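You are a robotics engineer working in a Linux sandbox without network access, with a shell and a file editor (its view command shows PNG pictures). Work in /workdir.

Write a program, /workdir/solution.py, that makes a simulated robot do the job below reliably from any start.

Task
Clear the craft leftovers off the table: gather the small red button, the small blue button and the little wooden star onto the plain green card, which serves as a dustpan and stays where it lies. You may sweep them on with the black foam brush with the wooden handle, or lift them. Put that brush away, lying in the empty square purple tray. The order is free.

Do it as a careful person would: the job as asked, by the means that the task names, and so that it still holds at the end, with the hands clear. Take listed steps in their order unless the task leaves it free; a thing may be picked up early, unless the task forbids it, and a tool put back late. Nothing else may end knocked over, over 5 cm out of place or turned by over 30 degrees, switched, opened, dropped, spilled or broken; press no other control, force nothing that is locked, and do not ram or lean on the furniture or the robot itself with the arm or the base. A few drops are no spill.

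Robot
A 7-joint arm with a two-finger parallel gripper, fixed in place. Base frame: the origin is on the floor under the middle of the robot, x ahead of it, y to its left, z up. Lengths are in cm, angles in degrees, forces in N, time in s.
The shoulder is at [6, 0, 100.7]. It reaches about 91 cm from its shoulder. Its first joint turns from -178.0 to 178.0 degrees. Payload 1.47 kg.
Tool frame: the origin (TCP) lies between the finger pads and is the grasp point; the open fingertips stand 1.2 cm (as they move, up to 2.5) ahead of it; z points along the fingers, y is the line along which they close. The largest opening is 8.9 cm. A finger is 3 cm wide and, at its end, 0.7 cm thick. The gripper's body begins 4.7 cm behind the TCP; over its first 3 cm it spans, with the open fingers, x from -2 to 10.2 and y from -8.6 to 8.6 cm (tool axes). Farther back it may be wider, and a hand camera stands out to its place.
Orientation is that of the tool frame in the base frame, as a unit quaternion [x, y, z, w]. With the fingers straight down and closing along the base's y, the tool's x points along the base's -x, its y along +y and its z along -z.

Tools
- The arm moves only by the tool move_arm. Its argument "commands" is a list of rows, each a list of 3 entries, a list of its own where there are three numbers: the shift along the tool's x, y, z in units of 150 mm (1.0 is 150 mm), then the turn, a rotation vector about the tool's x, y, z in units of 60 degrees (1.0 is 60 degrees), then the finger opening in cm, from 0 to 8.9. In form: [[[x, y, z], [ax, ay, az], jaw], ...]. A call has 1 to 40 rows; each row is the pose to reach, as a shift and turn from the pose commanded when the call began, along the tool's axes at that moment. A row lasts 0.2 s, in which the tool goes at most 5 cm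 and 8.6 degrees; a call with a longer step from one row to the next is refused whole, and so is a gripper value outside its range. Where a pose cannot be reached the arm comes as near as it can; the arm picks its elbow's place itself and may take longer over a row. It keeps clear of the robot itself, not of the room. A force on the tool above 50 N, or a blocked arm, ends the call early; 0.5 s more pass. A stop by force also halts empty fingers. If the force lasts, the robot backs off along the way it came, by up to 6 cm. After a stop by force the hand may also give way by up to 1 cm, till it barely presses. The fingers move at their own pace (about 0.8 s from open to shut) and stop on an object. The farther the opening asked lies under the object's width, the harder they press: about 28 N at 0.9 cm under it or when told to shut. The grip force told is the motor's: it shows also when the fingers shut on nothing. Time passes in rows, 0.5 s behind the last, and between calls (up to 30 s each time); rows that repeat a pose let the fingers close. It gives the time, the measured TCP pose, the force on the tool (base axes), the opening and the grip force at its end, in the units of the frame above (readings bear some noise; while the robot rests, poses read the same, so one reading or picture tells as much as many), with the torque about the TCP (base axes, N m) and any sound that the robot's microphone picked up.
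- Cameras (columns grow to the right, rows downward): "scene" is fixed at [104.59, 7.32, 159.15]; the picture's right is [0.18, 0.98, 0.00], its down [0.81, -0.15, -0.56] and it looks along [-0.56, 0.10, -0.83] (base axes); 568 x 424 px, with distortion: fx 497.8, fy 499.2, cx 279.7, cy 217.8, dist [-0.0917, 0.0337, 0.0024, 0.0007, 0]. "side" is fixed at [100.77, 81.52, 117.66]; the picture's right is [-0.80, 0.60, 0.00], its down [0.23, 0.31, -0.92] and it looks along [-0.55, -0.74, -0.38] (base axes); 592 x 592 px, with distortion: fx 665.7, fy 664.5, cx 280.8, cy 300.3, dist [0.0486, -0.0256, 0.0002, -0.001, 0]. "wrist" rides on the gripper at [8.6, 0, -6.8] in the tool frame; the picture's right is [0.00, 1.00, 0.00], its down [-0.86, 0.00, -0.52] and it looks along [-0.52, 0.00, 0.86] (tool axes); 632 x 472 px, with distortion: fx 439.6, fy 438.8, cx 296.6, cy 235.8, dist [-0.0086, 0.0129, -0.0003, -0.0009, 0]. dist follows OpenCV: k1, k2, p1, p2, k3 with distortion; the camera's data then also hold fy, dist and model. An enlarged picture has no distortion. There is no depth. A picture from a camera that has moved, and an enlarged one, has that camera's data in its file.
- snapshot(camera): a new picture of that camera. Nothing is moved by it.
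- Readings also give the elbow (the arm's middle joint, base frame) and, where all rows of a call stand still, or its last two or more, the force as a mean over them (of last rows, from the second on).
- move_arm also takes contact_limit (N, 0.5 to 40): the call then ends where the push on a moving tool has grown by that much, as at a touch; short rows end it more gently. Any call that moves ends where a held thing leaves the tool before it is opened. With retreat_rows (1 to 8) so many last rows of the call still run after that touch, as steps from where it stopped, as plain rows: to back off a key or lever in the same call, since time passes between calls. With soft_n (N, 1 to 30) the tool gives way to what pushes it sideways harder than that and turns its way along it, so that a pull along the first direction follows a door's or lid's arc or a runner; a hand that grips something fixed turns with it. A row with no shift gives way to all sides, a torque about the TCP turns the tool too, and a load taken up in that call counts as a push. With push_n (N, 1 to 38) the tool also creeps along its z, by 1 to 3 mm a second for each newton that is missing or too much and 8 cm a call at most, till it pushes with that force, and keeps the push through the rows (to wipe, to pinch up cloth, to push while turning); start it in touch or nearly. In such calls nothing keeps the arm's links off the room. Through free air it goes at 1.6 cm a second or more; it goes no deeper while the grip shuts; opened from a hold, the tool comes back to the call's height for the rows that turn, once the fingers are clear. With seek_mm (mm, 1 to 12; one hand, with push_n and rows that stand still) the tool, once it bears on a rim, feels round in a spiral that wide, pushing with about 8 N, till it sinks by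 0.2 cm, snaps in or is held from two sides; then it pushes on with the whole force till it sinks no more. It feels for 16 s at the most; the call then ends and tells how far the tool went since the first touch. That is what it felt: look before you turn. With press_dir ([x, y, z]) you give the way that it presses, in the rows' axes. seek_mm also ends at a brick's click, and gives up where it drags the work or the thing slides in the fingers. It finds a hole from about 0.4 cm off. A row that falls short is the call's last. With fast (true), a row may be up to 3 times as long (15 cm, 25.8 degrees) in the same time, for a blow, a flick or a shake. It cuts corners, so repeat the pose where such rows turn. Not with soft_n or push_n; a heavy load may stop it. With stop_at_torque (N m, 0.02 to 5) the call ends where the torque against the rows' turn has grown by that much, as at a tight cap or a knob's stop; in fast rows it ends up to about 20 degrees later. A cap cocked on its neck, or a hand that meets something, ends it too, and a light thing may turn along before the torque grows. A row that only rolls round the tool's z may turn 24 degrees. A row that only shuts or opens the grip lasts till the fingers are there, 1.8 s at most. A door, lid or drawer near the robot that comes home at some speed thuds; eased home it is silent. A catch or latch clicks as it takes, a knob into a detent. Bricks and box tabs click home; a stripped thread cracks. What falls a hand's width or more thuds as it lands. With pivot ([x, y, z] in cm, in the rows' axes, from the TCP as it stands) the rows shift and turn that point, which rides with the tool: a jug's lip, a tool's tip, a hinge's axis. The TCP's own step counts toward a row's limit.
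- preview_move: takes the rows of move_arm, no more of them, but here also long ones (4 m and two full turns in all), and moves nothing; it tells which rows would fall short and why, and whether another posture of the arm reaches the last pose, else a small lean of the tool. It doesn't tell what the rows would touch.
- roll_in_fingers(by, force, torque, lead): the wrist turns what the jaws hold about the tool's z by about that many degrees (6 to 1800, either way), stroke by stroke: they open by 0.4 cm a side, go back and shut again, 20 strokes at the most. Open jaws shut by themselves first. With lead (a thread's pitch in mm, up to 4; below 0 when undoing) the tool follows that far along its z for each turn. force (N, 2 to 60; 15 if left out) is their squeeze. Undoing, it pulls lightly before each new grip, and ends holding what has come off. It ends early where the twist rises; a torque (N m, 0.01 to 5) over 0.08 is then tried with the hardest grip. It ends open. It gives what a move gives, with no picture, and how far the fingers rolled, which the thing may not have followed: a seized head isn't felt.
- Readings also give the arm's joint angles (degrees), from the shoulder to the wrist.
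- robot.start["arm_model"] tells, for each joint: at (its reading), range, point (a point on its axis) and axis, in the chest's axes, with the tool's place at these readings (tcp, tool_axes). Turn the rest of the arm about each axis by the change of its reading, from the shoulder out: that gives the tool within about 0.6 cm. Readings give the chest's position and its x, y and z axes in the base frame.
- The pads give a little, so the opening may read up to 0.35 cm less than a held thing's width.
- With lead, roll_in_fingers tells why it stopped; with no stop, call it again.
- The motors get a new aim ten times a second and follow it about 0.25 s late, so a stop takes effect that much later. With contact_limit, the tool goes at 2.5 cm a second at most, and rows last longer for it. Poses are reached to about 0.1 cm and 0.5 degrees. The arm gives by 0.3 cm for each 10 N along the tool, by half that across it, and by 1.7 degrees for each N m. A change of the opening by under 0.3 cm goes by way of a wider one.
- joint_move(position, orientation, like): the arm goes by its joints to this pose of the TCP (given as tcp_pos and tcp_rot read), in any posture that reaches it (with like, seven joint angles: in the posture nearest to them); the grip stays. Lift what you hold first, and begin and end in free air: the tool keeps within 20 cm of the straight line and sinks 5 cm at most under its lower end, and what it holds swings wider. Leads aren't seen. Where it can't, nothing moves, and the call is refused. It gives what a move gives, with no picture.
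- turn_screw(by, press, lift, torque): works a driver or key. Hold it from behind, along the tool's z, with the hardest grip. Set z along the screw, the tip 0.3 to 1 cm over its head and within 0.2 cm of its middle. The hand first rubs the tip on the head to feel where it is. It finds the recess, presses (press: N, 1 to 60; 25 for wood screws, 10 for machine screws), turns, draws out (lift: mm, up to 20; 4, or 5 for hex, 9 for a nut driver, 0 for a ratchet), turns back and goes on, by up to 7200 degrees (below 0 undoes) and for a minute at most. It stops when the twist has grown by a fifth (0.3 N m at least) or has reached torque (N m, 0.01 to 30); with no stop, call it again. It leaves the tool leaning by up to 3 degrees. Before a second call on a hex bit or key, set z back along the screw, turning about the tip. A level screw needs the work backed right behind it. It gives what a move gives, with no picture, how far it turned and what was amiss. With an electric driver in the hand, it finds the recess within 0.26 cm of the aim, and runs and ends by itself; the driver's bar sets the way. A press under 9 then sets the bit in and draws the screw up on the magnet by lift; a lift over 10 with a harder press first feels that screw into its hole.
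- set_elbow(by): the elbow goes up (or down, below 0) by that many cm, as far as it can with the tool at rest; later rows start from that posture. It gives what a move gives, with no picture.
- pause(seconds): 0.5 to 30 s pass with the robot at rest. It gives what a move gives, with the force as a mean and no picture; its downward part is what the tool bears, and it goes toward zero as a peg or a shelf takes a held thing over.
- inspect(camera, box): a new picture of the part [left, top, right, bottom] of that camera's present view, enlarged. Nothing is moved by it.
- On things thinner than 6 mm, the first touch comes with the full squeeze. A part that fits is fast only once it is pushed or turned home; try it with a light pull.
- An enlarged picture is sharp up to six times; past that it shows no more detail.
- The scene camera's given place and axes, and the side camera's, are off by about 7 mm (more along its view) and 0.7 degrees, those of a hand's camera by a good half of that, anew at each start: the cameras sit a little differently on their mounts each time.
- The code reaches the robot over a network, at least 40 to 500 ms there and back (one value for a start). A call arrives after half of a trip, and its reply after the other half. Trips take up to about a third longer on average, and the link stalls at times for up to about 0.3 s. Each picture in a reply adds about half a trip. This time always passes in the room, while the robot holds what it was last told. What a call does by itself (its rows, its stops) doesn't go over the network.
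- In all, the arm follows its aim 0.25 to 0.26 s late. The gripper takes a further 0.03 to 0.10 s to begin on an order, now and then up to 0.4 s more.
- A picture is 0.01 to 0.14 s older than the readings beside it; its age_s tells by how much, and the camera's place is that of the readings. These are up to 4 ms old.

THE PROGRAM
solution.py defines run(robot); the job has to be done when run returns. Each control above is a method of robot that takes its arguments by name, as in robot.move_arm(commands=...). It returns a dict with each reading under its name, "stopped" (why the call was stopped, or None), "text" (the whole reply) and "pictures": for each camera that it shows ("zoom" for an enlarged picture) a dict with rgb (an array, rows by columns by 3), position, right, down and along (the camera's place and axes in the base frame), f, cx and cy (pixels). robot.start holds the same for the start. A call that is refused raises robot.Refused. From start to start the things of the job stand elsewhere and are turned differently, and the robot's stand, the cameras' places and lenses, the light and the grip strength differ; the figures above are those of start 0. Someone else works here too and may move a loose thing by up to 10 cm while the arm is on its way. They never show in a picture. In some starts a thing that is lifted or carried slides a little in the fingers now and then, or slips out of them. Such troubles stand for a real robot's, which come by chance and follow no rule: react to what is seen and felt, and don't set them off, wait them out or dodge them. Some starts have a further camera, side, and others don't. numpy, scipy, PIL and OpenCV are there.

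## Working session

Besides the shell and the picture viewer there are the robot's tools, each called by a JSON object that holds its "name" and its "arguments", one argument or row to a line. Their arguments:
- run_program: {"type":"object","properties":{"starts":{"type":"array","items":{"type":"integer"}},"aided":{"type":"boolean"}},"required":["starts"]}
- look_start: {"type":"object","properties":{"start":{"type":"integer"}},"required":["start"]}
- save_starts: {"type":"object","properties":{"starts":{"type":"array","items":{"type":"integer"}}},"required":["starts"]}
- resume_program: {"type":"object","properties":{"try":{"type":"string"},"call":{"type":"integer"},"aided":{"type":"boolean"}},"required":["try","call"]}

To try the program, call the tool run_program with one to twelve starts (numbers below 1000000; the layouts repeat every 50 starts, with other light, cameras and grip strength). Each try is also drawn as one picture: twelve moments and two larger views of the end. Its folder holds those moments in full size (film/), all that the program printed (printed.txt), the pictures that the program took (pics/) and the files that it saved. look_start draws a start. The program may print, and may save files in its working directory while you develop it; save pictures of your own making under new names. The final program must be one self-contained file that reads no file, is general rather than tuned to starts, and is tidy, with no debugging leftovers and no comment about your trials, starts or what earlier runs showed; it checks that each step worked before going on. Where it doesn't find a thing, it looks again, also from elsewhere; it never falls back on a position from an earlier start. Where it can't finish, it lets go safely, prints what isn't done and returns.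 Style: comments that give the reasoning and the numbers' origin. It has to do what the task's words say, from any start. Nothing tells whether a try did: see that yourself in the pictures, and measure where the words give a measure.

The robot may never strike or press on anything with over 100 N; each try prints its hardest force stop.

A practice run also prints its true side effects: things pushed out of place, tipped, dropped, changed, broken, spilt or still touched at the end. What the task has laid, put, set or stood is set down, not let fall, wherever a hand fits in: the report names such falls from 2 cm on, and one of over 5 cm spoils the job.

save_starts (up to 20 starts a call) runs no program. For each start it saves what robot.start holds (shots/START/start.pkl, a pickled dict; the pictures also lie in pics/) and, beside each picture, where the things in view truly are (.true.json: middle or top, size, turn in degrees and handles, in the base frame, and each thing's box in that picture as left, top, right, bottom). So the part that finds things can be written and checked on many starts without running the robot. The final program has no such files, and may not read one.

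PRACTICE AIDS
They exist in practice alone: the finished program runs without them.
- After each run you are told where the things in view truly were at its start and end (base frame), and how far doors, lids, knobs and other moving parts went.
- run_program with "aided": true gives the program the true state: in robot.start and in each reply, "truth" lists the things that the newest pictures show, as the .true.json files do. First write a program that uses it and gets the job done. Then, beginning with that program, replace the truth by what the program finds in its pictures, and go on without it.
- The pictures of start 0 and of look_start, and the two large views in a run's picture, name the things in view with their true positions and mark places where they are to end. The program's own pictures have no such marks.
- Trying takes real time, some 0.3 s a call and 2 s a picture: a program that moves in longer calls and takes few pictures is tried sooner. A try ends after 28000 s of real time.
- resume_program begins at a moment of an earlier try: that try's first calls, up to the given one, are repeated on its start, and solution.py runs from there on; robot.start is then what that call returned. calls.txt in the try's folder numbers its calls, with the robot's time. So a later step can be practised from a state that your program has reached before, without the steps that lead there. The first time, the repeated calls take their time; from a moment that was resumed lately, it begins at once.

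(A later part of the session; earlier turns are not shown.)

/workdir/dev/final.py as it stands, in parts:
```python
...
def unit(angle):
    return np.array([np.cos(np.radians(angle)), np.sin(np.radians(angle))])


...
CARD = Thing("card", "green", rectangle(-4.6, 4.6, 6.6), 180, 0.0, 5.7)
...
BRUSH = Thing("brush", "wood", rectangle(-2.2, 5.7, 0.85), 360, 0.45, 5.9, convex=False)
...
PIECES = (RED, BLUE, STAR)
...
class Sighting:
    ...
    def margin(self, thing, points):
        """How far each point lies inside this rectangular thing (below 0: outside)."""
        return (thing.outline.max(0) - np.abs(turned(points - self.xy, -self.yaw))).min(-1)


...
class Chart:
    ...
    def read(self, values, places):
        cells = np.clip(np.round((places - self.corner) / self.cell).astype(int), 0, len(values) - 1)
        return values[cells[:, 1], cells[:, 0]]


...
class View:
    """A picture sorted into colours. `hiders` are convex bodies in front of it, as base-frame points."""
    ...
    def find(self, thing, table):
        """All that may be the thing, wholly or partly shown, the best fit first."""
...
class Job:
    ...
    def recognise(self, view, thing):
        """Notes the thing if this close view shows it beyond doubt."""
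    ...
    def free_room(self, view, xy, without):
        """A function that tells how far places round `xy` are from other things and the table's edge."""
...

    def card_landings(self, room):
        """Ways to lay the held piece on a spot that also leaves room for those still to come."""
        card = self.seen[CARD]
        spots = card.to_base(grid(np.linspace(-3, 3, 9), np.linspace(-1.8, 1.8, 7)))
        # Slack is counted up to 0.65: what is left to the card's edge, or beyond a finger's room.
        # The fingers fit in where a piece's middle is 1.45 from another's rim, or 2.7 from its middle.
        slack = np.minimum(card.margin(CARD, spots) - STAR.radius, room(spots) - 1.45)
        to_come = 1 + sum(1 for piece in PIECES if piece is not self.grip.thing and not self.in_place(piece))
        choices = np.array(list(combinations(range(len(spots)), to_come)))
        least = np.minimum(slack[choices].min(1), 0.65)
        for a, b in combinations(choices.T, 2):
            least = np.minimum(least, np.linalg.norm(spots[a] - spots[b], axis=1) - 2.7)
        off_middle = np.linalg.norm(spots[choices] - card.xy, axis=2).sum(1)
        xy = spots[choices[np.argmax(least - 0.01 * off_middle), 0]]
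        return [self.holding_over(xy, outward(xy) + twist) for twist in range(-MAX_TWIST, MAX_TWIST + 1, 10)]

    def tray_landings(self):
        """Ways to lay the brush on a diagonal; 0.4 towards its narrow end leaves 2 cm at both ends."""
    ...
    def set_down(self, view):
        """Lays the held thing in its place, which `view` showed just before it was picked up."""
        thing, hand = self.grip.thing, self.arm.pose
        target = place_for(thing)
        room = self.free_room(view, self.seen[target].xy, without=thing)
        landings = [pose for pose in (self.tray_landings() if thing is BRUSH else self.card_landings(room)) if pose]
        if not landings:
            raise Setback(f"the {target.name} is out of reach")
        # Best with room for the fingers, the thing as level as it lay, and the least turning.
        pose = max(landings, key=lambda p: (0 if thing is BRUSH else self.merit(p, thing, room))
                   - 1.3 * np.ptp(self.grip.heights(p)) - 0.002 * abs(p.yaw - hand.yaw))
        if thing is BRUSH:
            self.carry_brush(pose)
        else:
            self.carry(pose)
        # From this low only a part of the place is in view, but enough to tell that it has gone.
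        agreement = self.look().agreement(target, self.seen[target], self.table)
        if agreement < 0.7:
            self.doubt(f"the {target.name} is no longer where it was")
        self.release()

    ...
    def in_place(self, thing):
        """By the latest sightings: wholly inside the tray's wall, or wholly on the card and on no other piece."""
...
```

View /workdir/dev/o2.png

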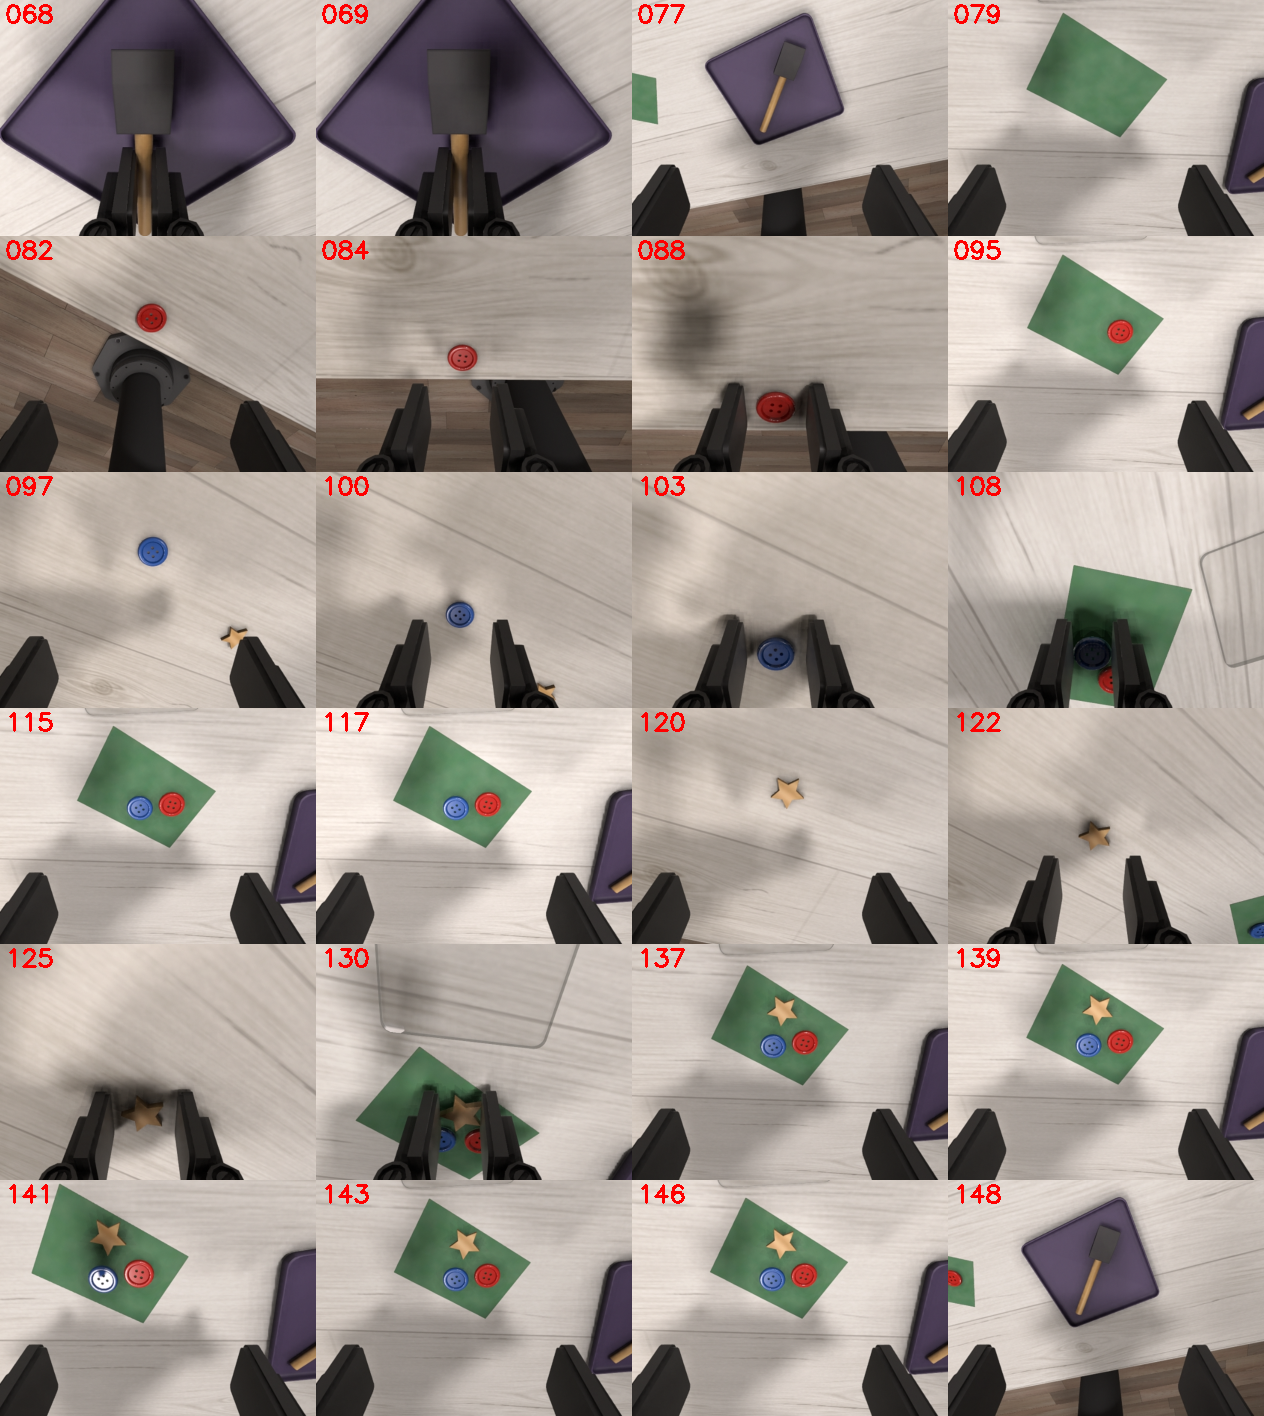

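```bash
cd /workdir && cat > dev/t_room30.py <<'EOF'
import sys,glob,json,cv2,numpy as np
sys.path.insert(0,'dev')
import final as S
def load(f):
    p=json.load(open(f[:-4]+'.json')); p={k:(np.array(v) if isinstance(v,list) else v) for k,v in p.items()}
    p['rgb']=cv2.imread(f)[:,:,::-1].copy(); return p
out=[]
for n in ('079','095','117'):
    p=load(f'runs/030_start30/pics/{n}_wrist.png'); v=S.View(p)
    print(n,v.find(S.CARD,76.0))
    im=p['rgb'][:,:,::-1].copy(); m=im.copy(); m[~v.ground]=(0,0,255)
    out.append(np.hstack([im,m]))
cv2.imwrite('dev/o2.png',cv2.resize(np.vstack(out),None,fx=0.8,fy=0.8))
EOF
python3 dev/t_room30.py
```

```text
079 [Sighting(xy=array([70.85534668,  2.42674255]), yaw=60.5, fit=0.9523836970329285, shown=1.0)]
095 [Sighting(xy=array([70.86360168,  2.40283108]), yaw=60.5, fit=0.9516494274139404, shown=1.0)]
117 [Sighting(xy=array([70.84092712,  2.39557528]), yaw=60.5, fit=0.9528216123580933, shown=1.0)]
```

View /workdir/dev/o2.png

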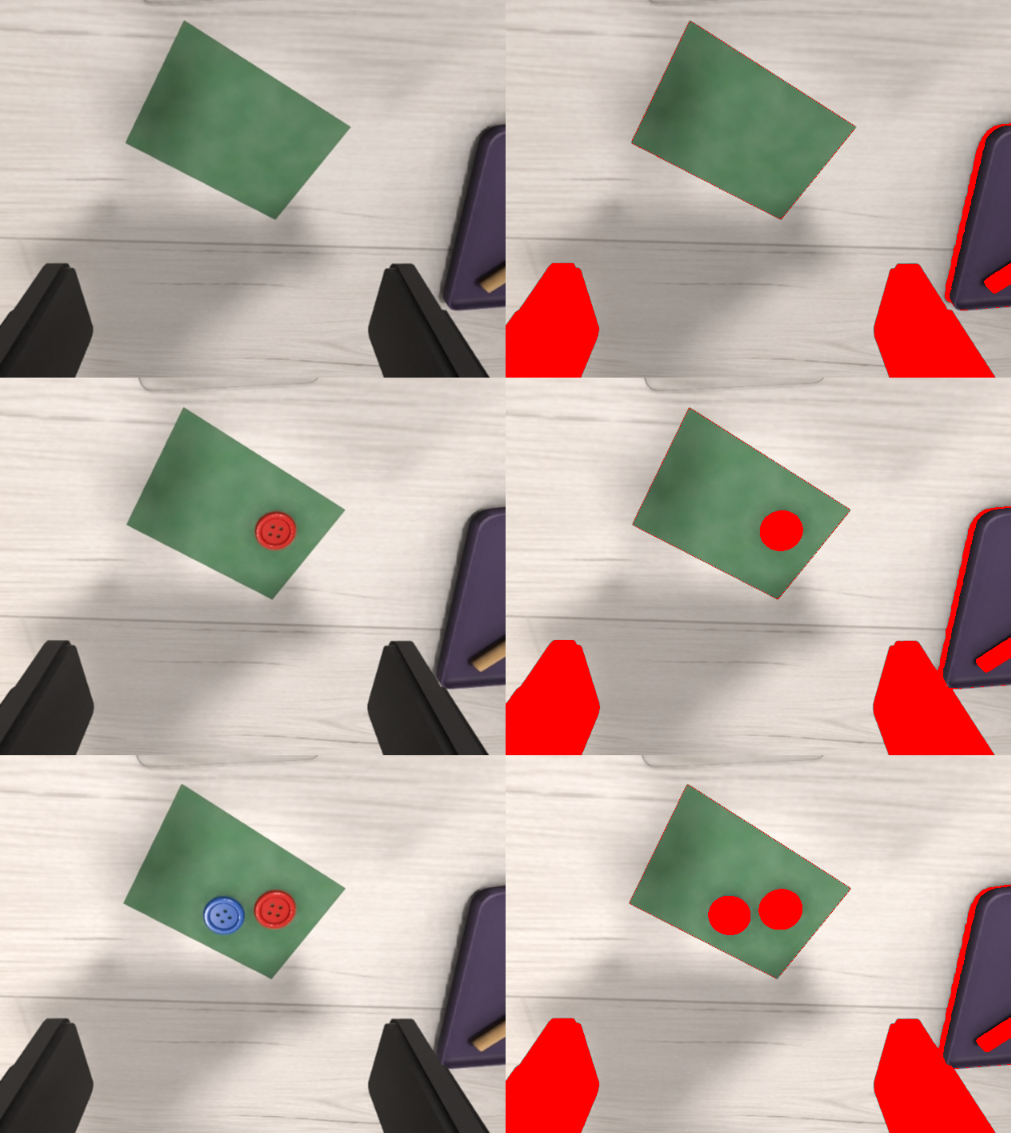

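```bash
cd /workdir && cp dev/final.py dev/final_v11.py && python3 - <<'EOF'
for p in ('dev/final.py','dev/solution_v11.py'):
    s=open(p).read()
    def rep(a,b):
        global s
        assert s.count(a)==1,a
        s=s.replace(a,b)
    rep('''    def card_landings(self, room):
        """Ways to lay the held piece on a spot that also leaves room for those still to come."""
        card = self.seen[CARD]
''','''    def card_landings(self, view, room):
        """Ways to lay the held piece on a spot that also leaves room for those still to come."""
        card, others = self.seen[CARD], [piece for piece in PIECES if piece is not self.grip.thing]
        for piece in others:  # one that has slipped onto the card needs no spot any more
            self.recognise(view, piece)
''')
    rep('''        to_come = 1 + sum(1 for piece in PIECES if piece is not self.grip.thing and not self.in_place(piece))
''','''        to_come = 1 + sum(not self.in_place(piece) for piece in others)
''')
    rep('''        landings = [pose for pose in (self.tray_landings() if thing is BRUSH else self.card_landings(room)) if pose]
''','''        landings = list(filter(None, self.tray_landings() if thing is BRUSH else self.card_landings(view, room)))
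''')
    open(p if 'final' in p else 'dev/solution_v12.py','w').write(s)
EOF
cat > dev/t_land30.py <<'EOF'
import sys,json,cv2,numpy as np,types,time
sys.path.insert(0,'dev')
import final as N, final_v11 as O
def load(f):
    p=json.load(open(f[:-4]+'.json')); p={k:(np.array(v) if isinstance(v,list) else v) for k,v in p.items()}
    p['rgb']=cv2.imread(f)[:,:,::-1].copy(); return p
for S in (O,N):
  for n,held in (('095',S.BLUE),('117',S.STAR)):
    v=S.View(load(f'runs/030_start30/pics/{n}_wrist.png'))
    j=S.Job.__new__(S.Job); j.table=76.0; j.edge=(S.unit(0),49.3); j.seen={}
    j.recognise(v,S.CARD); j.recognise(v,S.BLUE)
    j.seen[S.RED]=S.Sighting(np.array([70.3,0.0]),0,0.0,1); j.seen[held]=S.Sighting(np.array([70,30.]),0,0.9,1)
    j.grip=types.SimpleNamespace(thing=held); j.holding_over=lambda xy,yaw: xy
    room=j.free_room(v,j.seen[S.CARD].xy,without=held); t=time.time()
    xy=(j.card_landings(v,room) if S is N else j.card_landings(room))[0]
    print(S.__name__,held.name,xy.round(1),'rim to edge',round(j.seen[S.CARD].margin(S.CARD,xy)-held.radius,1),'room',room(xy[None]).round(1),round(time.time()-t,1),'s')
EOF
python3 dev/t_land30.py; diff dev/final_v11.py dev/final.py; awk 'length>120' dev/final.py; cp dev/final.py solution.py
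```

```text
final_v11 blue button [69.8  3. ] rim to edge 1.0 room [1.7] 0.0 s
final_v11 star [72.8  2.2] rim to edge 0.3 room [2.] 0.0 s
final blue button [70.2  3.6] rim to edge 1.0 room [2.3] 0.1 s
final star [73.   3.8] rim to edge 0.8 room [2.3] 0.0 s
901c901
<     def card_landings(self, room):
---
>     def card_landings(self, view, room):
903c903,905
<         card = self.seen[CARD]
---
>         card, others = self.seen[CARD], [piece for piece in PIECES if piece is not self.grip.thing]
>         for piece in others:  # one that has slipped onto the card needs no spot any more
>             self.recognise(view, piece)
908c910
<         to_come = 1 + sum(1 for piece in PIECES if piece is not self.grip.thing and not self.in_place(piece))
---
>         to_come = 1 + sum(not self.in_place(piece) for piece in others)
955c957
<         landings = [pose for pose in (self.tray_landings() if thing is BRUSH else self.card_landings(room)) if pose]
---
>         landings = list(filter(None, self.tray_landings() if thing is BRUSH else self.card_landings(view, room)))
```

{"name": "run_program", "arguments": {
  "starts": [30,37,39,116]
}}

```text
start 30: the program ran to its end; ended at 307 s after 177 calls; force stops 0; side effects: none; picture: runs/031_start30/film.png
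truly, at the start (base frame, cm): button middle [73.1, 31.6, 76.2], turned -15.0 degrees; card blank middle [70.9, 2.2, 76.0], turned -29.0 degrees; button middle [51.1, 26.1, 76.2], turned 80.0 degrees; wooden star middle [69.4, 21.8, 76.2], turned -109.0 degrees; foam paste brush middle [56.6, 21.3, 76.4], turned 172.0 degrees; die tray middle [66.7, -16.9, 76.5], turned -81.0 degrees
truly, at the end (base frame, cm): button middle [69.9, 3.0, 76.2], turned -115.0 degrees; card blank middle [71.0, 2.3, 76.0], turned -29.0 degrees; button middle [73.0, 3.7, 76.2], turned 42.0 degrees; wooden star middle [71.0, -0.4, 76.2], turned -114.0 degrees; foam paste brush middle [66.6, -16.6, 76.8], turned 145.0 degrees; die tray middle [66.7, -16.9, 76.5], turned -81.0 degrees; frosted plastic shim middle [86.5, -18.5, 76.0], turned -97.0 degrees; cutting plate middle [84.5, 3.1, 76.1], turned -85.0 degrees; card blank middle [82.5, -44.5, 76.0], turned -86.0 degrees; magnetic sheet middle [91.7, 12.0, 76.3], turned -93.0 degrees; cutting plate middle [91.7, 12.0, 76.1], turned -93.0 degrees; piece of tape middle [96.2, 8.7, 76.5], turned -93.0 degrees; card blank middle [82.0, -53.0, 76.0], turned -93.0 degrees; card strip middle [96.2, 11.6, 76.5], turned -93.0 degrees
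truly, parts that move: calendar door turns from 0 (shut) to 115 (open) degrees: -0 at the start, -0 to -0 on the way, -0 at the end; calendar door turns from 0 (shut) to 115 (open) degrees: 3 at the start, 3 to 3 on the way, 3 at the end; calendar door turns from 0 (shut) to 115 (open) degrees: -0 at the start, -0 to -0 on the way, -0 at the end; calendar door turns from 0 (shut) to 115 (open) degrees: -0 at the start, -0 to -0 on the way, -0 at the end
Setback (brush): it slipped out of the fingers.
Setback (red button): it slipped out of the fingers.
Setback (blue button): it slipped out of the fingers.
Setback (red button): it slipped out of the fingers.
Done: both buttons and the star lie on the card, and the brush lies in the tray.

start 37: the program ran to its end; ended at 189 s after 112 calls; force stops 0; side effects: none; picture: runs/031_start37/film.png
truly, at the start (base frame, cm): button middle [62.7, 38.2, 76.2], turned 55.0 degrees; card blank middle [49.3, 26.6, 76.0], turned 91.0 degrees; button middle [55.1, 8.3, 76.2], turned 122.0 degrees; wooden star middle [71.1, 47.1, 76.2], turned -88.0 degrees; foam paste brush middle [67.6, -8.9, 76.4], turned 41.0 degrees; die tray middle [52.8, -10.5, 76.5], turned 26.0 degrees
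truly, at the end (base frame, cm): button middle [49.4, 25.4, 76.2], turned -6.0 degrees; card blank middle [49.4, 26.6, 76.0], turned 91.0 degrees; button middle [46.9, 27.7, 76.2], turned 126.0 degrees; wooden star middle [51.8, 27.8, 76.2], turned -94.0 degrees; foam paste brush middle [52.8, -10.2, 76.8], turned 71.0 degrees; die tray middle [52.8, -10.5, 76.5], turned 26.0 degrees; frosted plastic shim middle [81.5, -18.5, 76.0], turned -97.0 degrees; cutting plate middle [79.5, 3.1, 76.1], turned -85.0 degrees; magnetic sheet middle [86.7, 12.0, 76.3], turned -93.0 degrees; cutting plate middle [86.7, 12.0, 76.1], turned -93.0 degrees
truly, parts that move: calendar door turns from 0 (shut) to 115 (open) degrees: -0 at the start, -0 to -0 on the way, -0 at the end; calendar door turns from 0 (shut) to 115 (open) degrees: -0 at the start, -0 to -0 on the way, -0 at the end; calendar door turns from 0 (shut) to 115 (open) degrees: 3 at the start, 3 to 3 on the way, 3 at the end; calendar door turns from 0 (shut) to 115 (open) degrees: -0 at the start, -0 to -0 on the way, -0 at the end; torn end flap turns from 75 (shut) to 0 (open) degrees: -0 at the start, -0 to -0 on the way, -0 at the end; calendar door turns from 0 (shut) to 115 (open) degrees: -0 at the start, -0 to -0 on the way, -0 at the end; calendar door turns from 0 (shut) to 115 (open) degrees: 7 at the start, 7 to 7 on the way, 7 at the end
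Done: both buttons and the star lie on the card, and the brush lies in the tray.

start 39: the program ran to its end; ended at 225 s after 150 calls; force stops 0; side effects: none; picture: runs/031_start39/film.png
truly, at the start (base frame, cm): button middle [57.1, 38.8, 76.2], turned 91.0 degrees; card blank middle [67.0, 7.9, 76.0], turned -9.0 degrees; button middle [68.7, -1.7, 76.2], turned -125.0 degrees; wooden star middle [59.7, 34.0, 76.2], turned -35.0 degrees; foam paste brush middle [53.4, 14.1, 76.4], turned 116.0 degrees; die tray middle [68.2, -23.5, 76.5], turned 25.0 degrees
truly, at the end (base frame, cm): button middle [68.4, 10.1, 76.2], turned 45.0 degrees; card blank middle [67.0, 7.9, 76.0], turned -9.0 degrees; button middle [67.8, 5.3, 76.2], turned -125.0 degrees; wooden star middle [65.8, 8.2, 76.2], turned 0.0 degrees; foam paste brush middle [68.0, -23.2, 76.8], turned 71.0 degrees; die tray middle [68.0, -23.5, 76.5], turned 25.0 degrees; frosted plastic shim middle [86.5, -23.5, 76.0], turned -97.0 degrees; cutting plate middle [84.5, -1.9, 76.1], turned -85.0 degrees; card blank middle [82.5, -49.5, 76.0], turned -86.0 degrees; folder flap middle [100.0, -40.5, 76.2], turned to -0.2 degrees (shut 0.0, open 165.0); embossing folder middle [100.0, -40.5, 76.1], turned -85.0 degrees; card blank middle [82.0, -58.0, 76.0], turned -93.0 degrees; magnetic sheet middle [91.7, 7.0, 76.3], turned -93.0 degrees; cutting plate middle [91.7, 7.0, 76.1], turned -93.0 degrees; piece of tape middle [96.2, 3.7, 76.5], turned -93.0 degrees; card blank middle [96.0, -52.0, 76.0], turned -96.0 degrees
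truly, parts that move: calendar door turns from 0 (shut) to 115 (open) degrees: -0 at the start, -0 to -0 on the way, -0 at the end; calendar door turns from 0 (shut) to 115 (open) degrees: -0 at the start, -0 to -0 on the way, -0 at the end; folder flap turns from 0 (shut) to 165 (open) degrees: -0.2 at the start, -0.2 to -0.2 on the way, -0.2 at the end; calendar door turns from 0 (shut) to 115 (open) degrees: -0 at the start, -0 to -0 on the way, -0 at the end; calendar door turns from 0 (shut) to 115 (open) degrees: 3 at the start, 3 to 3 on the way, 3 at the end
Setback (blue button): it slipped out of the fingers.
Setback (blue button): it slipped out of the fingers.
Done: both buttons and the star lie on the card, and the brush lies in the tray.

start 116: the program ran to its end; ended at 188 s after 125 calls; force stops 0; side effects: none; picture: runs/031_start116/film.png
truly, at the start (base frame, cm): button middle [68.3, 13.1, 76.2], turned 158.0 degrees; card blank middle [58.0, 4.5, 76.0], turned 64.0 degrees; button middle [66.3, 25.9, 76.2], turned -151.0 degrees; wooden star middle [50.2, 13.7, 76.2], turned 167.0 degrees; foam paste brush middle [57.0, -11.9, 76.4], turned -4.0 degrees; die tray middle [63.6, -26.5, 76.5], turned 7.0 degrees
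truly, at the end (base frame, cm): button middle [58.5, 5.8, 76.2], turned 73.0 degrees; card blank middle [58.0, 4.6, 76.0], turned 64.0 degrees; button middle [59.5, 2.7, 76.2], turned -157.0 degrees; wooden star middle [55.5, 4.3, 76.2], turned 159.0 degrees; foam paste brush middle [63.7, -26.6, 76.8], turned -38.0 degrees; die tray middle [63.6, -26.5, 76.5], turned 7.0 degrees; frosted plastic shim middle [81.5, -23.5, 76.0], turned -97.0 degrees; card blank middle [77.5, -49.5, 76.0], turned -86.0 degrees; cutting plate middle [79.5, -1.9, 76.1], turned -85.0 degrees; folder flap middle [95.0, -40.5, 76.2], turned to -0.2 degrees (shut 0.0, open 165.0); embossing folder middle [95.0, -40.5, 76.1], turned -85.0 degrees; card blank middle [77.0, -58.0, 76.0], turned -93.0 degrees; card blank middle [91.0, -52.0, 76.0], turned -96.0 degrees; piece of tape middle [91.2, 3.7, 76.5], turned -93.0 degrees; magnetic sheet middle [86.7, 7.0, 76.3], turned -93.0 degrees; cutting plate middle [86.7, 7.0, 76.1], turned -93.0 degrees
truly, parts that move: torn end flap turns from 75 (shut) to 0 (open) degrees: -0 at the start, -0 to -0 on the way, -0 at the end; calendar door turns from 0 (shut) to 115 (open) degrees: -0 at the start, -0 to 7 on the way, -0 at the end; folder flap turns from 0 (shut) to 165 (open) degrees: -0.2 at the start, -0.2 to -0.2 on the way, -0.2 at the end; calendar door turns from 0 (shut) to 115 (open) degrees: 7 at the start, 7 to 7 on the way, 7 at the end; calendar door turns from 0 (shut) to 115 (open) degrees: -0 at the start, -0 to -0 on the way, -0 at the end
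Setback (star): it slipped out of the fingers.
Done: both buttons and the star lie on the card, and the brush lies in the tray.
```

{"name": "run_program", "arguments": {
  "starts": [40,41,42,43,44,45,46,47,48,49]
}}

```text
start 40: the program ran to its end; ended at 188 s after 124 calls; force stops 0; side effects: none; picture: runs/032_start40/film.png
truly, at the start (base frame, cm): button middle [47.2, 17.2, 76.2], turned -83.0 degrees; card blank middle [55.1, 7.3, 76.0], turned -7.0 degrees; button middle [59.0, 30.4, 76.2], turned -10.0 degrees; wooden star middle [55.6, 28.8, 76.2], turned -31.0 degrees; foam paste brush middle [65.3, 3.3, 76.4], turned -40.0 degrees; die tray middle [53.8, -34.8, 76.5], turned 43.0 degrees
truly, at the end (base frame, cm): button middle [53.8, 7.5, 76.2], turned -153.0 degrees; card blank middle [55.1, 7.3, 76.0], turned -7.0 degrees; button middle [55.9, 4.9, 76.2], turned -15.0 degrees; wooden star middle [56.6, 9.2, 76.2], turned -32.0 degrees; foam paste brush middle [54.0, -34.8, 76.8], turned -2.0 degrees; die tray middle [53.8, -34.8, 76.5], turned 43.0 degrees; card blank middle [77.5, -49.5, 76.0], turned -86.0 degrees; frosted plastic shim middle [81.5, -23.5, 76.0], turned -97.0 degrees; card blank middle [77.0, -58.0, 76.0], turned -93.0 degrees
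truly, parts that move: calendar cover turns from 88 (shut) to 0 (open) degrees: -0.1 at the start, -0.1 to -0.1 on the way, -0.1 at the end
Done: both buttons and the star lie on the card, and the brush lies in the tray.

start 41: the program ran to its end; ended at 182 s after 124 calls; force stops 0; side effects: none; picture: runs/032_start41/film.png
truly, at the start (base frame, cm): button middle [41.1, 25.1, 76.2], turned -142.0 degrees; card blank middle [52.3, 23.2, 76.0], turned 35.0 degrees; button middle [61.0, 11.6, 76.2], turned 71.0 degrees; wooden star middle [60.9, 29.3, 76.2], turned -90.0 degrees; foam paste brush middle [62.3, -11.0, 76.4], turned 40.0 degrees; die tray middle [56.9, -30.6, 76.5], turned -167.0 degrees; card front middle [71.0, 56.5, 76.0], turned -87.0 degrees
truly, at the end (base frame, cm): button middle [51.2, 22.5, 76.2], turned -146.0 degrees; card blank middle [52.3, 23.2, 76.0], turned 35.0 degrees; button middle [54.5, 22.1, 76.2], turned 72.0 degrees; wooden star middle [52.0, 25.9, 76.2], turned -19.0 degrees; foam paste brush middle [57.1, -30.2, 76.8], turned 58.0 degrees; die tray middle [56.9, -30.6, 76.5], turned -167.0 degrees; card blank middle [72.5, -44.5, 76.0], turned -86.0 degrees; frosted plastic shim middle [76.5, -18.5, 76.0], turned -97.0 degrees; card blank middle [72.0, -53.0, 76.0], turned -93.0 degrees; folder flap middle [90.0, -35.5, 76.2], turned to -0.2 degrees (shut 0.0, open 165.0); embossing folder middle [90.0, -35.5, 76.1], turned -85.0 degrees; cutting plate middle [74.5, 3.1, 76.1], turned -85.0 degrees
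truly, parts that move: torn end flap turns from 75 (shut) to 0 (open) degrees: -0 at the start, -0 to -0 on the way, -0 at the end; calendar door turns from 0 (shut) to 115 (open) degrees: 7 at the start, 7 to 7 on the way, 7 at the end; folder flap turns from 0 (shut) to 165 (open) degrees: -0.2 at the start, -0.2 to -0.2 on the way, -0.2 at the end
Setback (brush): the fingers shut to 0.5 cm with 0 N, and so not on it.
Done: both buttons and the star lie on the card, and the brush lies in the tray.

start 42: the program ran to its end; ended at 215 s after 136 calls; force stops 0; side effects: none; picture: runs/032_start42/film.png
truly, at the start (base frame, cm): button middle [65.6, 31.0, 76.2], turned 170.0 degrees; card blank middle [51.0, 31.2, 76.0], turned 75.0 degrees; button middle [70.7, 43.1, 76.2], turned -165.0 degrees; wooden star middle [65.6, 26.7, 76.2], turned 13.0 degrees; foam paste brush middle [50.5, 5.8, 76.4], turned 26.0 degrees; die tray middle [56.8, -24.5, 76.5], turned 91.0 degrees
truly, at the end (base frame, cm): button middle [53.3, 31.8, 76.2], turned 176.0 degrees; card blank middle [51.0, 31.2, 76.0], turned 75.0 degrees; button middle [49.0, 32.8, 76.2], turned -142.0 degrees; wooden star middle [50.6, 30.1, 76.2], turned 24.0 degrees; foam paste brush middle [56.8, -24.3, 76.8], turned 47.0 degrees; die tray middle [56.8, -24.5, 76.5], turned 91.0 degrees; card blank middle [77.5, -39.5, 76.0], turned -86.0 degrees; frosted plastic shim middle [81.5, -13.5, 76.0], turned -97.0 degrees; card blank middle [77.0, -48.0, 76.0], turned -93.0 degrees; card blank middle [91.0, -42.0, 76.0], turned -96.0 degrees; folder flap middle [95.0, -30.5, 76.2], turned to -0.2 degrees (shut 0.0, open 165.0); embossing folder middle [95.0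, -30.5, 76.1], turned -85.0 degrees; cutting plate middle [79.5, 8.1, 76.1], turned -85.0 degrees
truly, parts that move: torn end flap turns from 75 (shut) to 0 (open) degrees: -0 at the start, -0 to -0 on the way, -0 at the end; folder flap turns from 0 (shut) to 165 (open) degrees: -0.2 at the start, -0.2 to -0.2 on the way, -0.2 at the end; calendar door turns from 0 (shut) to 115 (open) degrees: -0 at the start, -0 to 7 on the way, 7 at the end; calendar door turns from 0 (shut) to 115 (open) degrees: -0 at the start, -0 to -0 on the way, -0 at the end; calendar door turns from 0 (shut) to 115 (open) degrees: -0 at the start, -0 to -0 on the way, -0 at the end; calendar door turns from 0 (shut) to 115 (open) degrees: 3 at the start, 3 to 3 on the way, 3 at the end; calendar door turns from 0 (shut) to 115 (open) degrees: -0 at the start, -0 to -0 on the way, -0 at the end; calendar door turns from 0 (shut) to 115 (open) degrees: 7 at the start, 7 to 7 on the way, 7 at the end
Setback (red button): it slipped out of the fingers.
Done: both buttons and the star lie on the card, and the brush lies in the tray.

start 43: the program ran to its end; ended at 161 s after 114 calls; force stops 0; side effects: none; picture: runs/032_start43/film.png
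truly, at the start (base frame, cm): button middle [63.2, 0.5, 76.2], turned -50.0 degrees; card blank middle [66.5, 15.1, 76.0], turned 105.0 degrees; button middle [47.8, 14.9, 76.2], turned 166.0 degrees; wooden star middle [50.9, 32.9, 76.2], turned -8.0 degrees; foam paste brush middle [46.5, -12.8, 76.4], turned -88.0 degrees; die tray middle [60.5, -23.6, 76.5], turned -111.0 degrees
truly, at the end (base frame, cm): button middle [66.2, 16.0, 76.2], turned 4.0 degrees; card blank middle [66.5, 15.1, 76.0], turned 105.0 degrees; button middle [64.6, 13.4, 76.2], turned 160.0 degrees; wooden star middle [69.1, 14.7, 76.2], turned -53.0 degrees; foam paste brush middle [60.5, -24.1, 76.8], turned -67.0 degrees; die tray middle [60.5, -23.6, 76.5], turned -111.0 degrees; frosted plastic shim middle [81.5, -23.5, 76.0], turned -97.0 degrees; cutting plate middle [79.5, -1.9, 76.1], turned -85.0 degrees; card blank middle [77.5, -49.5, 76.0], turned -86.0 degrees; card blank middle [77.0, -58.0, 76.0], turned -93.0 degrees; magnetic sheet middle [86.7, 7.0, 76.3], turned -93.0 degrees; cutting plate middle [86.7, 7.0, 76.1], turned -93.0 degrees; piece of tape middle [91.2, 3.7, 76.5], turned -93.0 degrees
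Done: both buttons and the star lie on the card, and the brush lies in the tray.

start 44: the program ran to its end; ended at 178 s after 124 calls; force stops 0; side effects: none; picture: runs/032_start44/film.png
truly, at the start (base frame, cm): button middle [72.7, 43.9, 76.2], turned -155.0 degrees; card blank middle [69.2, 14.6, 76.0], turned -179.0 degrees; button middle [57.1, 20.4, 76.2], turned 166.0 degrees; wooden star middle [65.1, 46.0, 76.2], turned 47.0 degrees; foam paste brush middle [60.3, 4.7, 76.4], turned -138.0 degrees; die tray middle [60.1, -37.7, 76.5], turned 10.0 degrees
truly, at the end (base frame, cm): button middle [68.1, 14.5, 76.2], turned -95.0 degrees; card blank middle [69.2, 14.6, 76.0], turned -179.0 degrees; button middle [70.4, 12.5, 76.2], turned 166.0 degrees; wooden star middle [70.3, 16.9, 76.2], turned 41.0 degrees; foam paste brush middle [60.0, -37.9, 76.8], turned -125.0 degrees; die tray middle [60.1, -37.7, 76.5], turned 10.0 degrees; card blank middle [82.5, -49.5, 76.0], turned -86.0 degrees; card blank middle [82.0, -58.0, 76.0], turned -93.0 degrees; frosted plastic shim middle [86.5, -23.5, 76.0], turned -97.0 degrees; card blank middle [96.0, -52.0, 76.0], turned -96.0 degrees; folder flap middle [100.0, -40.5, 76.2], turned to -0.2 degrees (shut 0.0, open 165.0); embossing folder middle [100.0, -40.5, 76.1], turned -85.0 degrees
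truly, parts that move: calendar door turns from 0 (shut) to 115 (open) degrees: 7 at the start, 7 to 7 on the way, 7 at the end; calendar door turns from 0 (shut) to 115 (open) degrees: -0 at the start, -0 to -0 on the way, -0 at the end; calendar door turns from 0 (shut) to 115 (open) degrees: -0 at the start, -0 to -0 on the way, -0 at the end; calendar door turns from 0 (shut) to 115 (open) degrees: -0 at the start, -0 to -0 on the way, -0 at the end; folder flap turns from 0 (shut) to 165 (open) degrees: -0.2 at the start, -0.2 to -0.2 on the way, -0.2 at the end; calendar door turns from 0 (shut) to 115 (open) degrees: -0 at the start, -0 to -0 on the way, -0 at the end; calendar door turns from 0 (shut) to 115 (open) degrees: -0 at the start, -0 to 7 on the way, -0 at the end
Done: both buttons and the star lie on the card, and the brush lies in the tray.

start 45: the program ran to its end; ended at 305 s after 181 calls; force stops 0; side effects: none; picture: runs/032_start45/film.png
truly, at the start (base frame, cm): button middle [59.9, 31.0, 76.2], turned 43.0 degrees; card blank middle [64.4, -10.2, 76.0], turned -92.0 degrees; button middle [65.2, 17.4, 76.2], turned 149.0 degrees; wooden star middle [58.4, 38.1, 76.2], turned 13.0 degrees; foam paste brush middle [56.7, 11.6, 76.4], turned -172.0 degrees; die tray middle [53.5, -33.5, 76.5], turned -138.0 degrees
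truly, at the end (base frame, cm): button middle [64.3, -11.4, 76.2], turned -6.0 degrees; card blank middle [64.5, -10.2, 76.0], turned -92.0 degrees; button middle [62.1, -8.9, 76.2], turned 141.0 degrees; wooden star middle [66.6, -9.1, 76.2], turned 31.0 degrees; foam paste brush middle [53.3, -33.4, 76.8], turned 176.0 degrees; die tray middle [53.5, -33.5, 76.5], turned -138.0 degrees; card blank middle [77.5, -49.5, 76.0], turned -86.0 degrees; frosted plastic shim middle [81.5, -23.5, 76.0], turned -97.0 degrees; card blank middle [77.0, -58.0, 76.0], turned -93.0 degrees; card blank middle [91.0, -52.0, 76.0], turned -96.0 degrees; folder flap middle [95.0, -40.5, 76.2], turned to -0.2 degrees (shut 0.0, open 165.0); embossing folder middle [95.0, -40.5, 76.1], turned -85.0 degrees; cutting plate middle [79.5, -1.9, 76.1], turned -85.0 degrees
truly, parts that move: calendar door turns from 0 (shut) to 115 (open) degrees: -0 at the start, -0 to -0 on the way, -0 at the end; calendar door turns from 0 (shut) to 115 (open) degrees: 3 at the start, 3 to 3 on the way, 3 at the end; calendar door turns from 0 (shut) to 115 (open) degrees: -0 at the start, -0 to -0 on the way, -0 at the end; calendar door turns from 0 (shut) to 115 (open) degrees: -0 at the start, -0 to -0 on the way, -0 at the end; folder flap turns from 0 (shut) to 165 (open) degrees: -0.2 at the start, -0.2 to -0.2 on the way, -0.2 at the end; torn end flap turns from 75 (shut) to 0 (open) degrees: -0 at the start, -0 to -0 on the way, -0 at the end; calendar door turns from 0 (shut) to 115 (open) degrees: 7 at the start, 7 to 7 on the way, 7 at the end; calendar door turns from 0 (shut) to 115 (open) degrees: -0 at the start, -0 to -0 on the way, -0 at the end
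Setback (brush): it has shifted in the fingers.
Setback (star): it slipped out of the fingers.
Done: both buttons and the star lie on the card, and the brush lies in the tray.

start 46: the program ran to its end; ended at 157 s after 114 calls; force stops 0; side effects: none; picture: runs/032_start46/film.png
truly, at the start (base frame, cm): button middle [46.7, 14.8, 76.2], turned -151.0 degrees; card blank middle [58.2, 10.8, 76.0], turned -97.0 degrees; button middle [54.2, 22.6, 76.2], turned 75.0 degrees; wooden star middle [65.3, 2.5, 76.2], turned 63.0 degrees; foam paste brush middle [46.5, -11.0, 76.4], turned -78.0 degrees; die tray middle [55.3, -30.7, 76.5], turned 156.0 degrees
truly, at the end (base frame, cm): button middle [58.1, 9.7, 76.2], turned -124.0 degrees; card blank middle [58.2, 10.8, 76.0], turned -97.0 degrees; button middle [60.6, 11.8, 76.2], turned 74.0 degrees; wooden star middle [56.0, 12.4, 76.2], turned 26.0 degrees; foam paste brush middle [55.3, -30.9, 76.8], turned -69.0 degrees; die tray middle [55.3, -30.7, 76.5], turned 156.0 degrees; card blank middle [77.5, -44.5, 76.0], turned -86.0 degrees; frosted plastic shim middle [81.5, -18.5, 76.0], turned -97.0 degrees; card blank middle [77.0, -53.0, 76.0], turned -93.0 degrees; card blank middle [91.0, -47.0, 76.0], turned -96.0 degrees; folder flap middle [95.0, -35.5, 76.2], turned to -0.2 degrees (shut 0.0, open 165.0); embossing folder middle [95.0, -35.5, 76.1], turned -85.0 degrees
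truly, parts that move: folder flap turns from 0 (shut) to 165 (open) degrees: -0.2 at the start, -0.2 to -0.2 on the way, -0.2 at the end
Done: both buttons and the star lie on the card, and the brush lies in the tray.

start 47: the program ran to its end; ended at 282 s after 159 calls; force stops 0; side effects: none; picture: runs/032_start47/film.png
truly, at the start (base frame, cm): button middle [67.2, 18.8, 76.2], turned 129.0 degrees; card blank middle [64.8, 7.8, 76.0], turned -100.0 degrees; button middle [63.8, 16.2, 76.2], turned 36.0 degrees; wooden star middle [63.1, 46.6, 76.2], turned 166.0 degrees; foam paste brush middle [51.7, 9.7, 76.4], turned 116.0 degrees; die tray middle [49.8, -29.9, 76.5], turned 109.0 degrees; frosted plastic shim middle [81.5, -13.5, 76.0], turned -97.0 degrees; card blank middle [77.5, -39.5, 76.0], turned -86.0 degrees; cutting plate middle [79.5, 8.1, 76.1], turned -85.0 degrees
truly, at the end (base frame, cm): button middle [65.0, 9.1, 76.2], turned 60.0 degrees; card blank middle [65.0, 7.8, 76.0], turned -100.0 degrees; button middle [66.8, 6.1, 76.2], turned 38.0 degrees; wooden star middle [62.5, 7.2, 76.2], turned 44.0 degrees; foam paste brush middle [49.4, -29.8, 76.8], turned 155.0 degrees; die tray middle [49.8, -29.9, 76.5], turned 109.0 degrees; card blank middle [77.5, -39.5, 76.0], turned -86.0 degrees; card blank middle [77.0, -48.0, 76.0], turned -93.0 degrees; frosted plastic shim middle [81.5, -13.5, 76.0], turned -97.0 degrees; card blank middle [91.0, -42.0, 76.0], turned -96.0 degrees
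truly, parts that move: calendar door turns from 0 (shut) to 115 (open) degrees: -0 at the start, -0 to -0 on the way, -0 at the end; calendar door turns from 0 (shut) to 115 (open) degrees: -0 at the start, -0 to -0 on the way, -0 at the end; torn end flap turns from 75 (shut) to 0 (open) degrees: -0 at the start, -0 to -0 on the way, -0 at the end; calendar door turns from 0 (shut) to 115 (open) degrees: 3 at the start, 3 to 3 on the way, 3 at the end; calendar door turns from 0 (shut) to 115 (open) degrees: -0 at the start, -0 to -0 on the way, -0 at the end; calendar door turns from 0 (shut) to 115 (open) degrees: 7 at the start, 7 to 7 on the way, 7 at the end; calendar door turns from 0 (shut) to 115 (open) degrees: -0 at the start, -0 to -0 on the way, -0 at the end
Setback (brush): it has shifted in the fingers.
Done: both buttons and the star lie on the card, and the brush lies in the tray.

start 48: the program ran to its end; ended at 191 s after 128 calls; force stops 0; side effects: none; picture: runs/032_start48/film.png
truly, at the start (base frame, cm): button middle [66.0, 3.8, 76.2], turned -87.0 degrees; card blank middle [51.5, 14.3, 76.0], turned 158.0 degrees; button middle [63.0, 33.9, 76.2], turned -81.0 degrees; wooden star middle [59.4, 33.7, 76.2], turned 62.0 degrees; foam paste brush middle [57.8, -7.1, 76.4], turned 14.0 degrees; die tray middle [65.4, -19.1, 76.5], turned -76.0 degrees; frosted plastic shim middle [81.5, -13.5, 76.0], turned -97.0 degrees; cutting plate middle [79.5, 8.1, 76.1], turned -85.0 degrees
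truly, at the end (base frame, cm): button middle [52.7, 13.8, 76.2], turned -74.0 degrees; card blank middle [51.6, 14.3, 76.0], turned 158.0 degrees; button middle [49.6, 12.6, 76.2], turned -80.0 degrees; wooden star middle [51.3, 17.1, 76.2], turned -13.0 degrees; foam paste brush middle [65.4, -19.3, 76.8], turned -31.0 degrees; die tray middle [65.4, -19.1, 76.5], turned -76.0 degrees; frosted plastic shim middle [81.5, -13.5, 76.0], turned -97.0 degrees; card blank middle [77.5, -39.5, 76.0], turned -86.0 degrees; card blank middle [77.0, -48.0, 76.0], turned -93.0 degrees; cutting plate middle [79.5, 8.1, 76.1], turned -85.0 degrees; reverse button middle [107.2, -4.3, 86.8], slid to -0.0 (shut 0.0, open 0.2); piece of tape middle [91.2, 13.7, 76.5], turned -93.0 degrees
truly, parts that move: reverse button slides from 0 (shut) to 2 (open) mm: -0 at the start, -0 to -0 on the way, -0 at the end; calendar door turns from 0 (shut) to 115 (open) degrees: -0 at the start, -0 to 7 on the way, -0 at the end; torn end flap turns from 75 (shut) to 0 (open) degrees: -0 at the start, -0 to -0 on the way, -0 at the end; calendar door turns from 0 (shut) to 115 (open) degrees: -0 at the start, -0 to -0 on the way, -0 at the end; calendar door turns from 0 (shut) to 115 (open) degrees: -0 at the start, -0 to -0 on the way, -0 at the end; calendar door turns from 0 (shut) to 115 (open) degrees: 3 at the start, 3 to 3 on the way, 3 at the end; calendar door turns from 0 (shut) to 115 (open) degrees: -0 at the start, -0 to -0 on the way, -0 at the end
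Setback (brush): a finger stopped 0.7 cm above the ground.
Done: both buttons and the star lie on the card, and the brush lies in the tray.

start 49: the program ran to its end; ended at 224 s after 118 calls; force stops 0; side effects: none; picture: runs/032_start49/film.png
truly, at the start (base frame, cm): button middle [53.0, 14.4, 76.2], turned -124.0 degrees; card blank middle [43.6, 25.5, 76.0], turned -53.0 degrees; button middle [49.6, 11.6, 76.2], turned -43.0 degrees; wooden star middle [61.7, -3.2, 76.2], turned -6.0 degrees; foam paste brush middle [40.7, -17.1, 76.4], turned 93.0 degrees; die tray middle [59.6, -36.7, 76.5], turned 111.0 degrees; cutting plate middle [74.5, -1.9, 76.1], turned -85.0 degrees; frosted plastic shim middle [76.5, -23.5, 76.0], turned -97.0 degrees
truly, at the end (base frame, cm): button middle [42.8, 26.4, 76.2], turned -56.0 degrees; card blank middle [43.6, 25.5, 76.0], turned -53.0 degrees; button middle [42.5, 23.2, 76.2], turned -44.0 degrees; wooden star middle [46.1, 25.9, 76.2], turned -7.0 degrees; foam paste brush middle [59.7, -36.5, 76.8], turned 66.0 degrees; die tray middle [59.6, -36.7, 76.5], turned 111.0 degrees; card blank middle [72.5, -49.5, 76.0], turned -86.0 degrees; frosted plastic shim middle [76.5, -23.5, 76.0], turned -97.0 degrees; card blank middle [72.0, -58.0, 76.0], turned -93.0 degrees; card blank middle [86.0, -52.0, 76.0], turned -96.0 degrees; folder flap middle [90.0, -40.5, 76.2], turned to -0.2 degrees (shut 0.0, open 165.0); embossing folder middle [90.0, -40.5, 76.1], turned -85.0 degrees; punch lever middle [90.0, -64.8, 80.9], turned to -0.0 degrees (shut 0.0, open 14.0); cutting plate middle [74.5, -1.9, 76.1], turned -85.0 degrees; lever punch middle [91.0, -65.0, 77.8], turned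 -102.0 degrees
truly, parts that move: folder flap turns from 0 (shut) to 165 (open) degrees: -0.2 at the start, -0.2 to -0.2 on the way, -0.2 at the end; punch lever turns from 0 (shut) to 14 (open) degrees: -0 at the start, -0 to -0 on the way, -0 at the end; calendar door turns from 0 (shut) to 115 (open) degrees: 7 at the start, 7 to 7 on the way, 7 at the end; calendar door turns from 0 (shut) to 115 (open) degrees: 7 at the start, 7 to 7 on the way, 7 at the end; calendar door turns from 0 (shut) to 115 (open) degrees: -0 at the start, -0 to -0 on the way, -0 at the end; calendar door turns from 0 (shut) to 115 (open) degrees: -0 at the start, -0 to -0 on the way, -0 at the end; calendar door turns from 0 (shut) to 115 (open) degrees: -0 at the start, -0 to -0 on the way, -0 at the end; calendar door turns from 0 (shut) to 115 (open) degrees: 3 at the start, 3 to 3 on the way, 3 at the end
Done: both buttons and the star lie on the card, and the brush lies in the tray.
```

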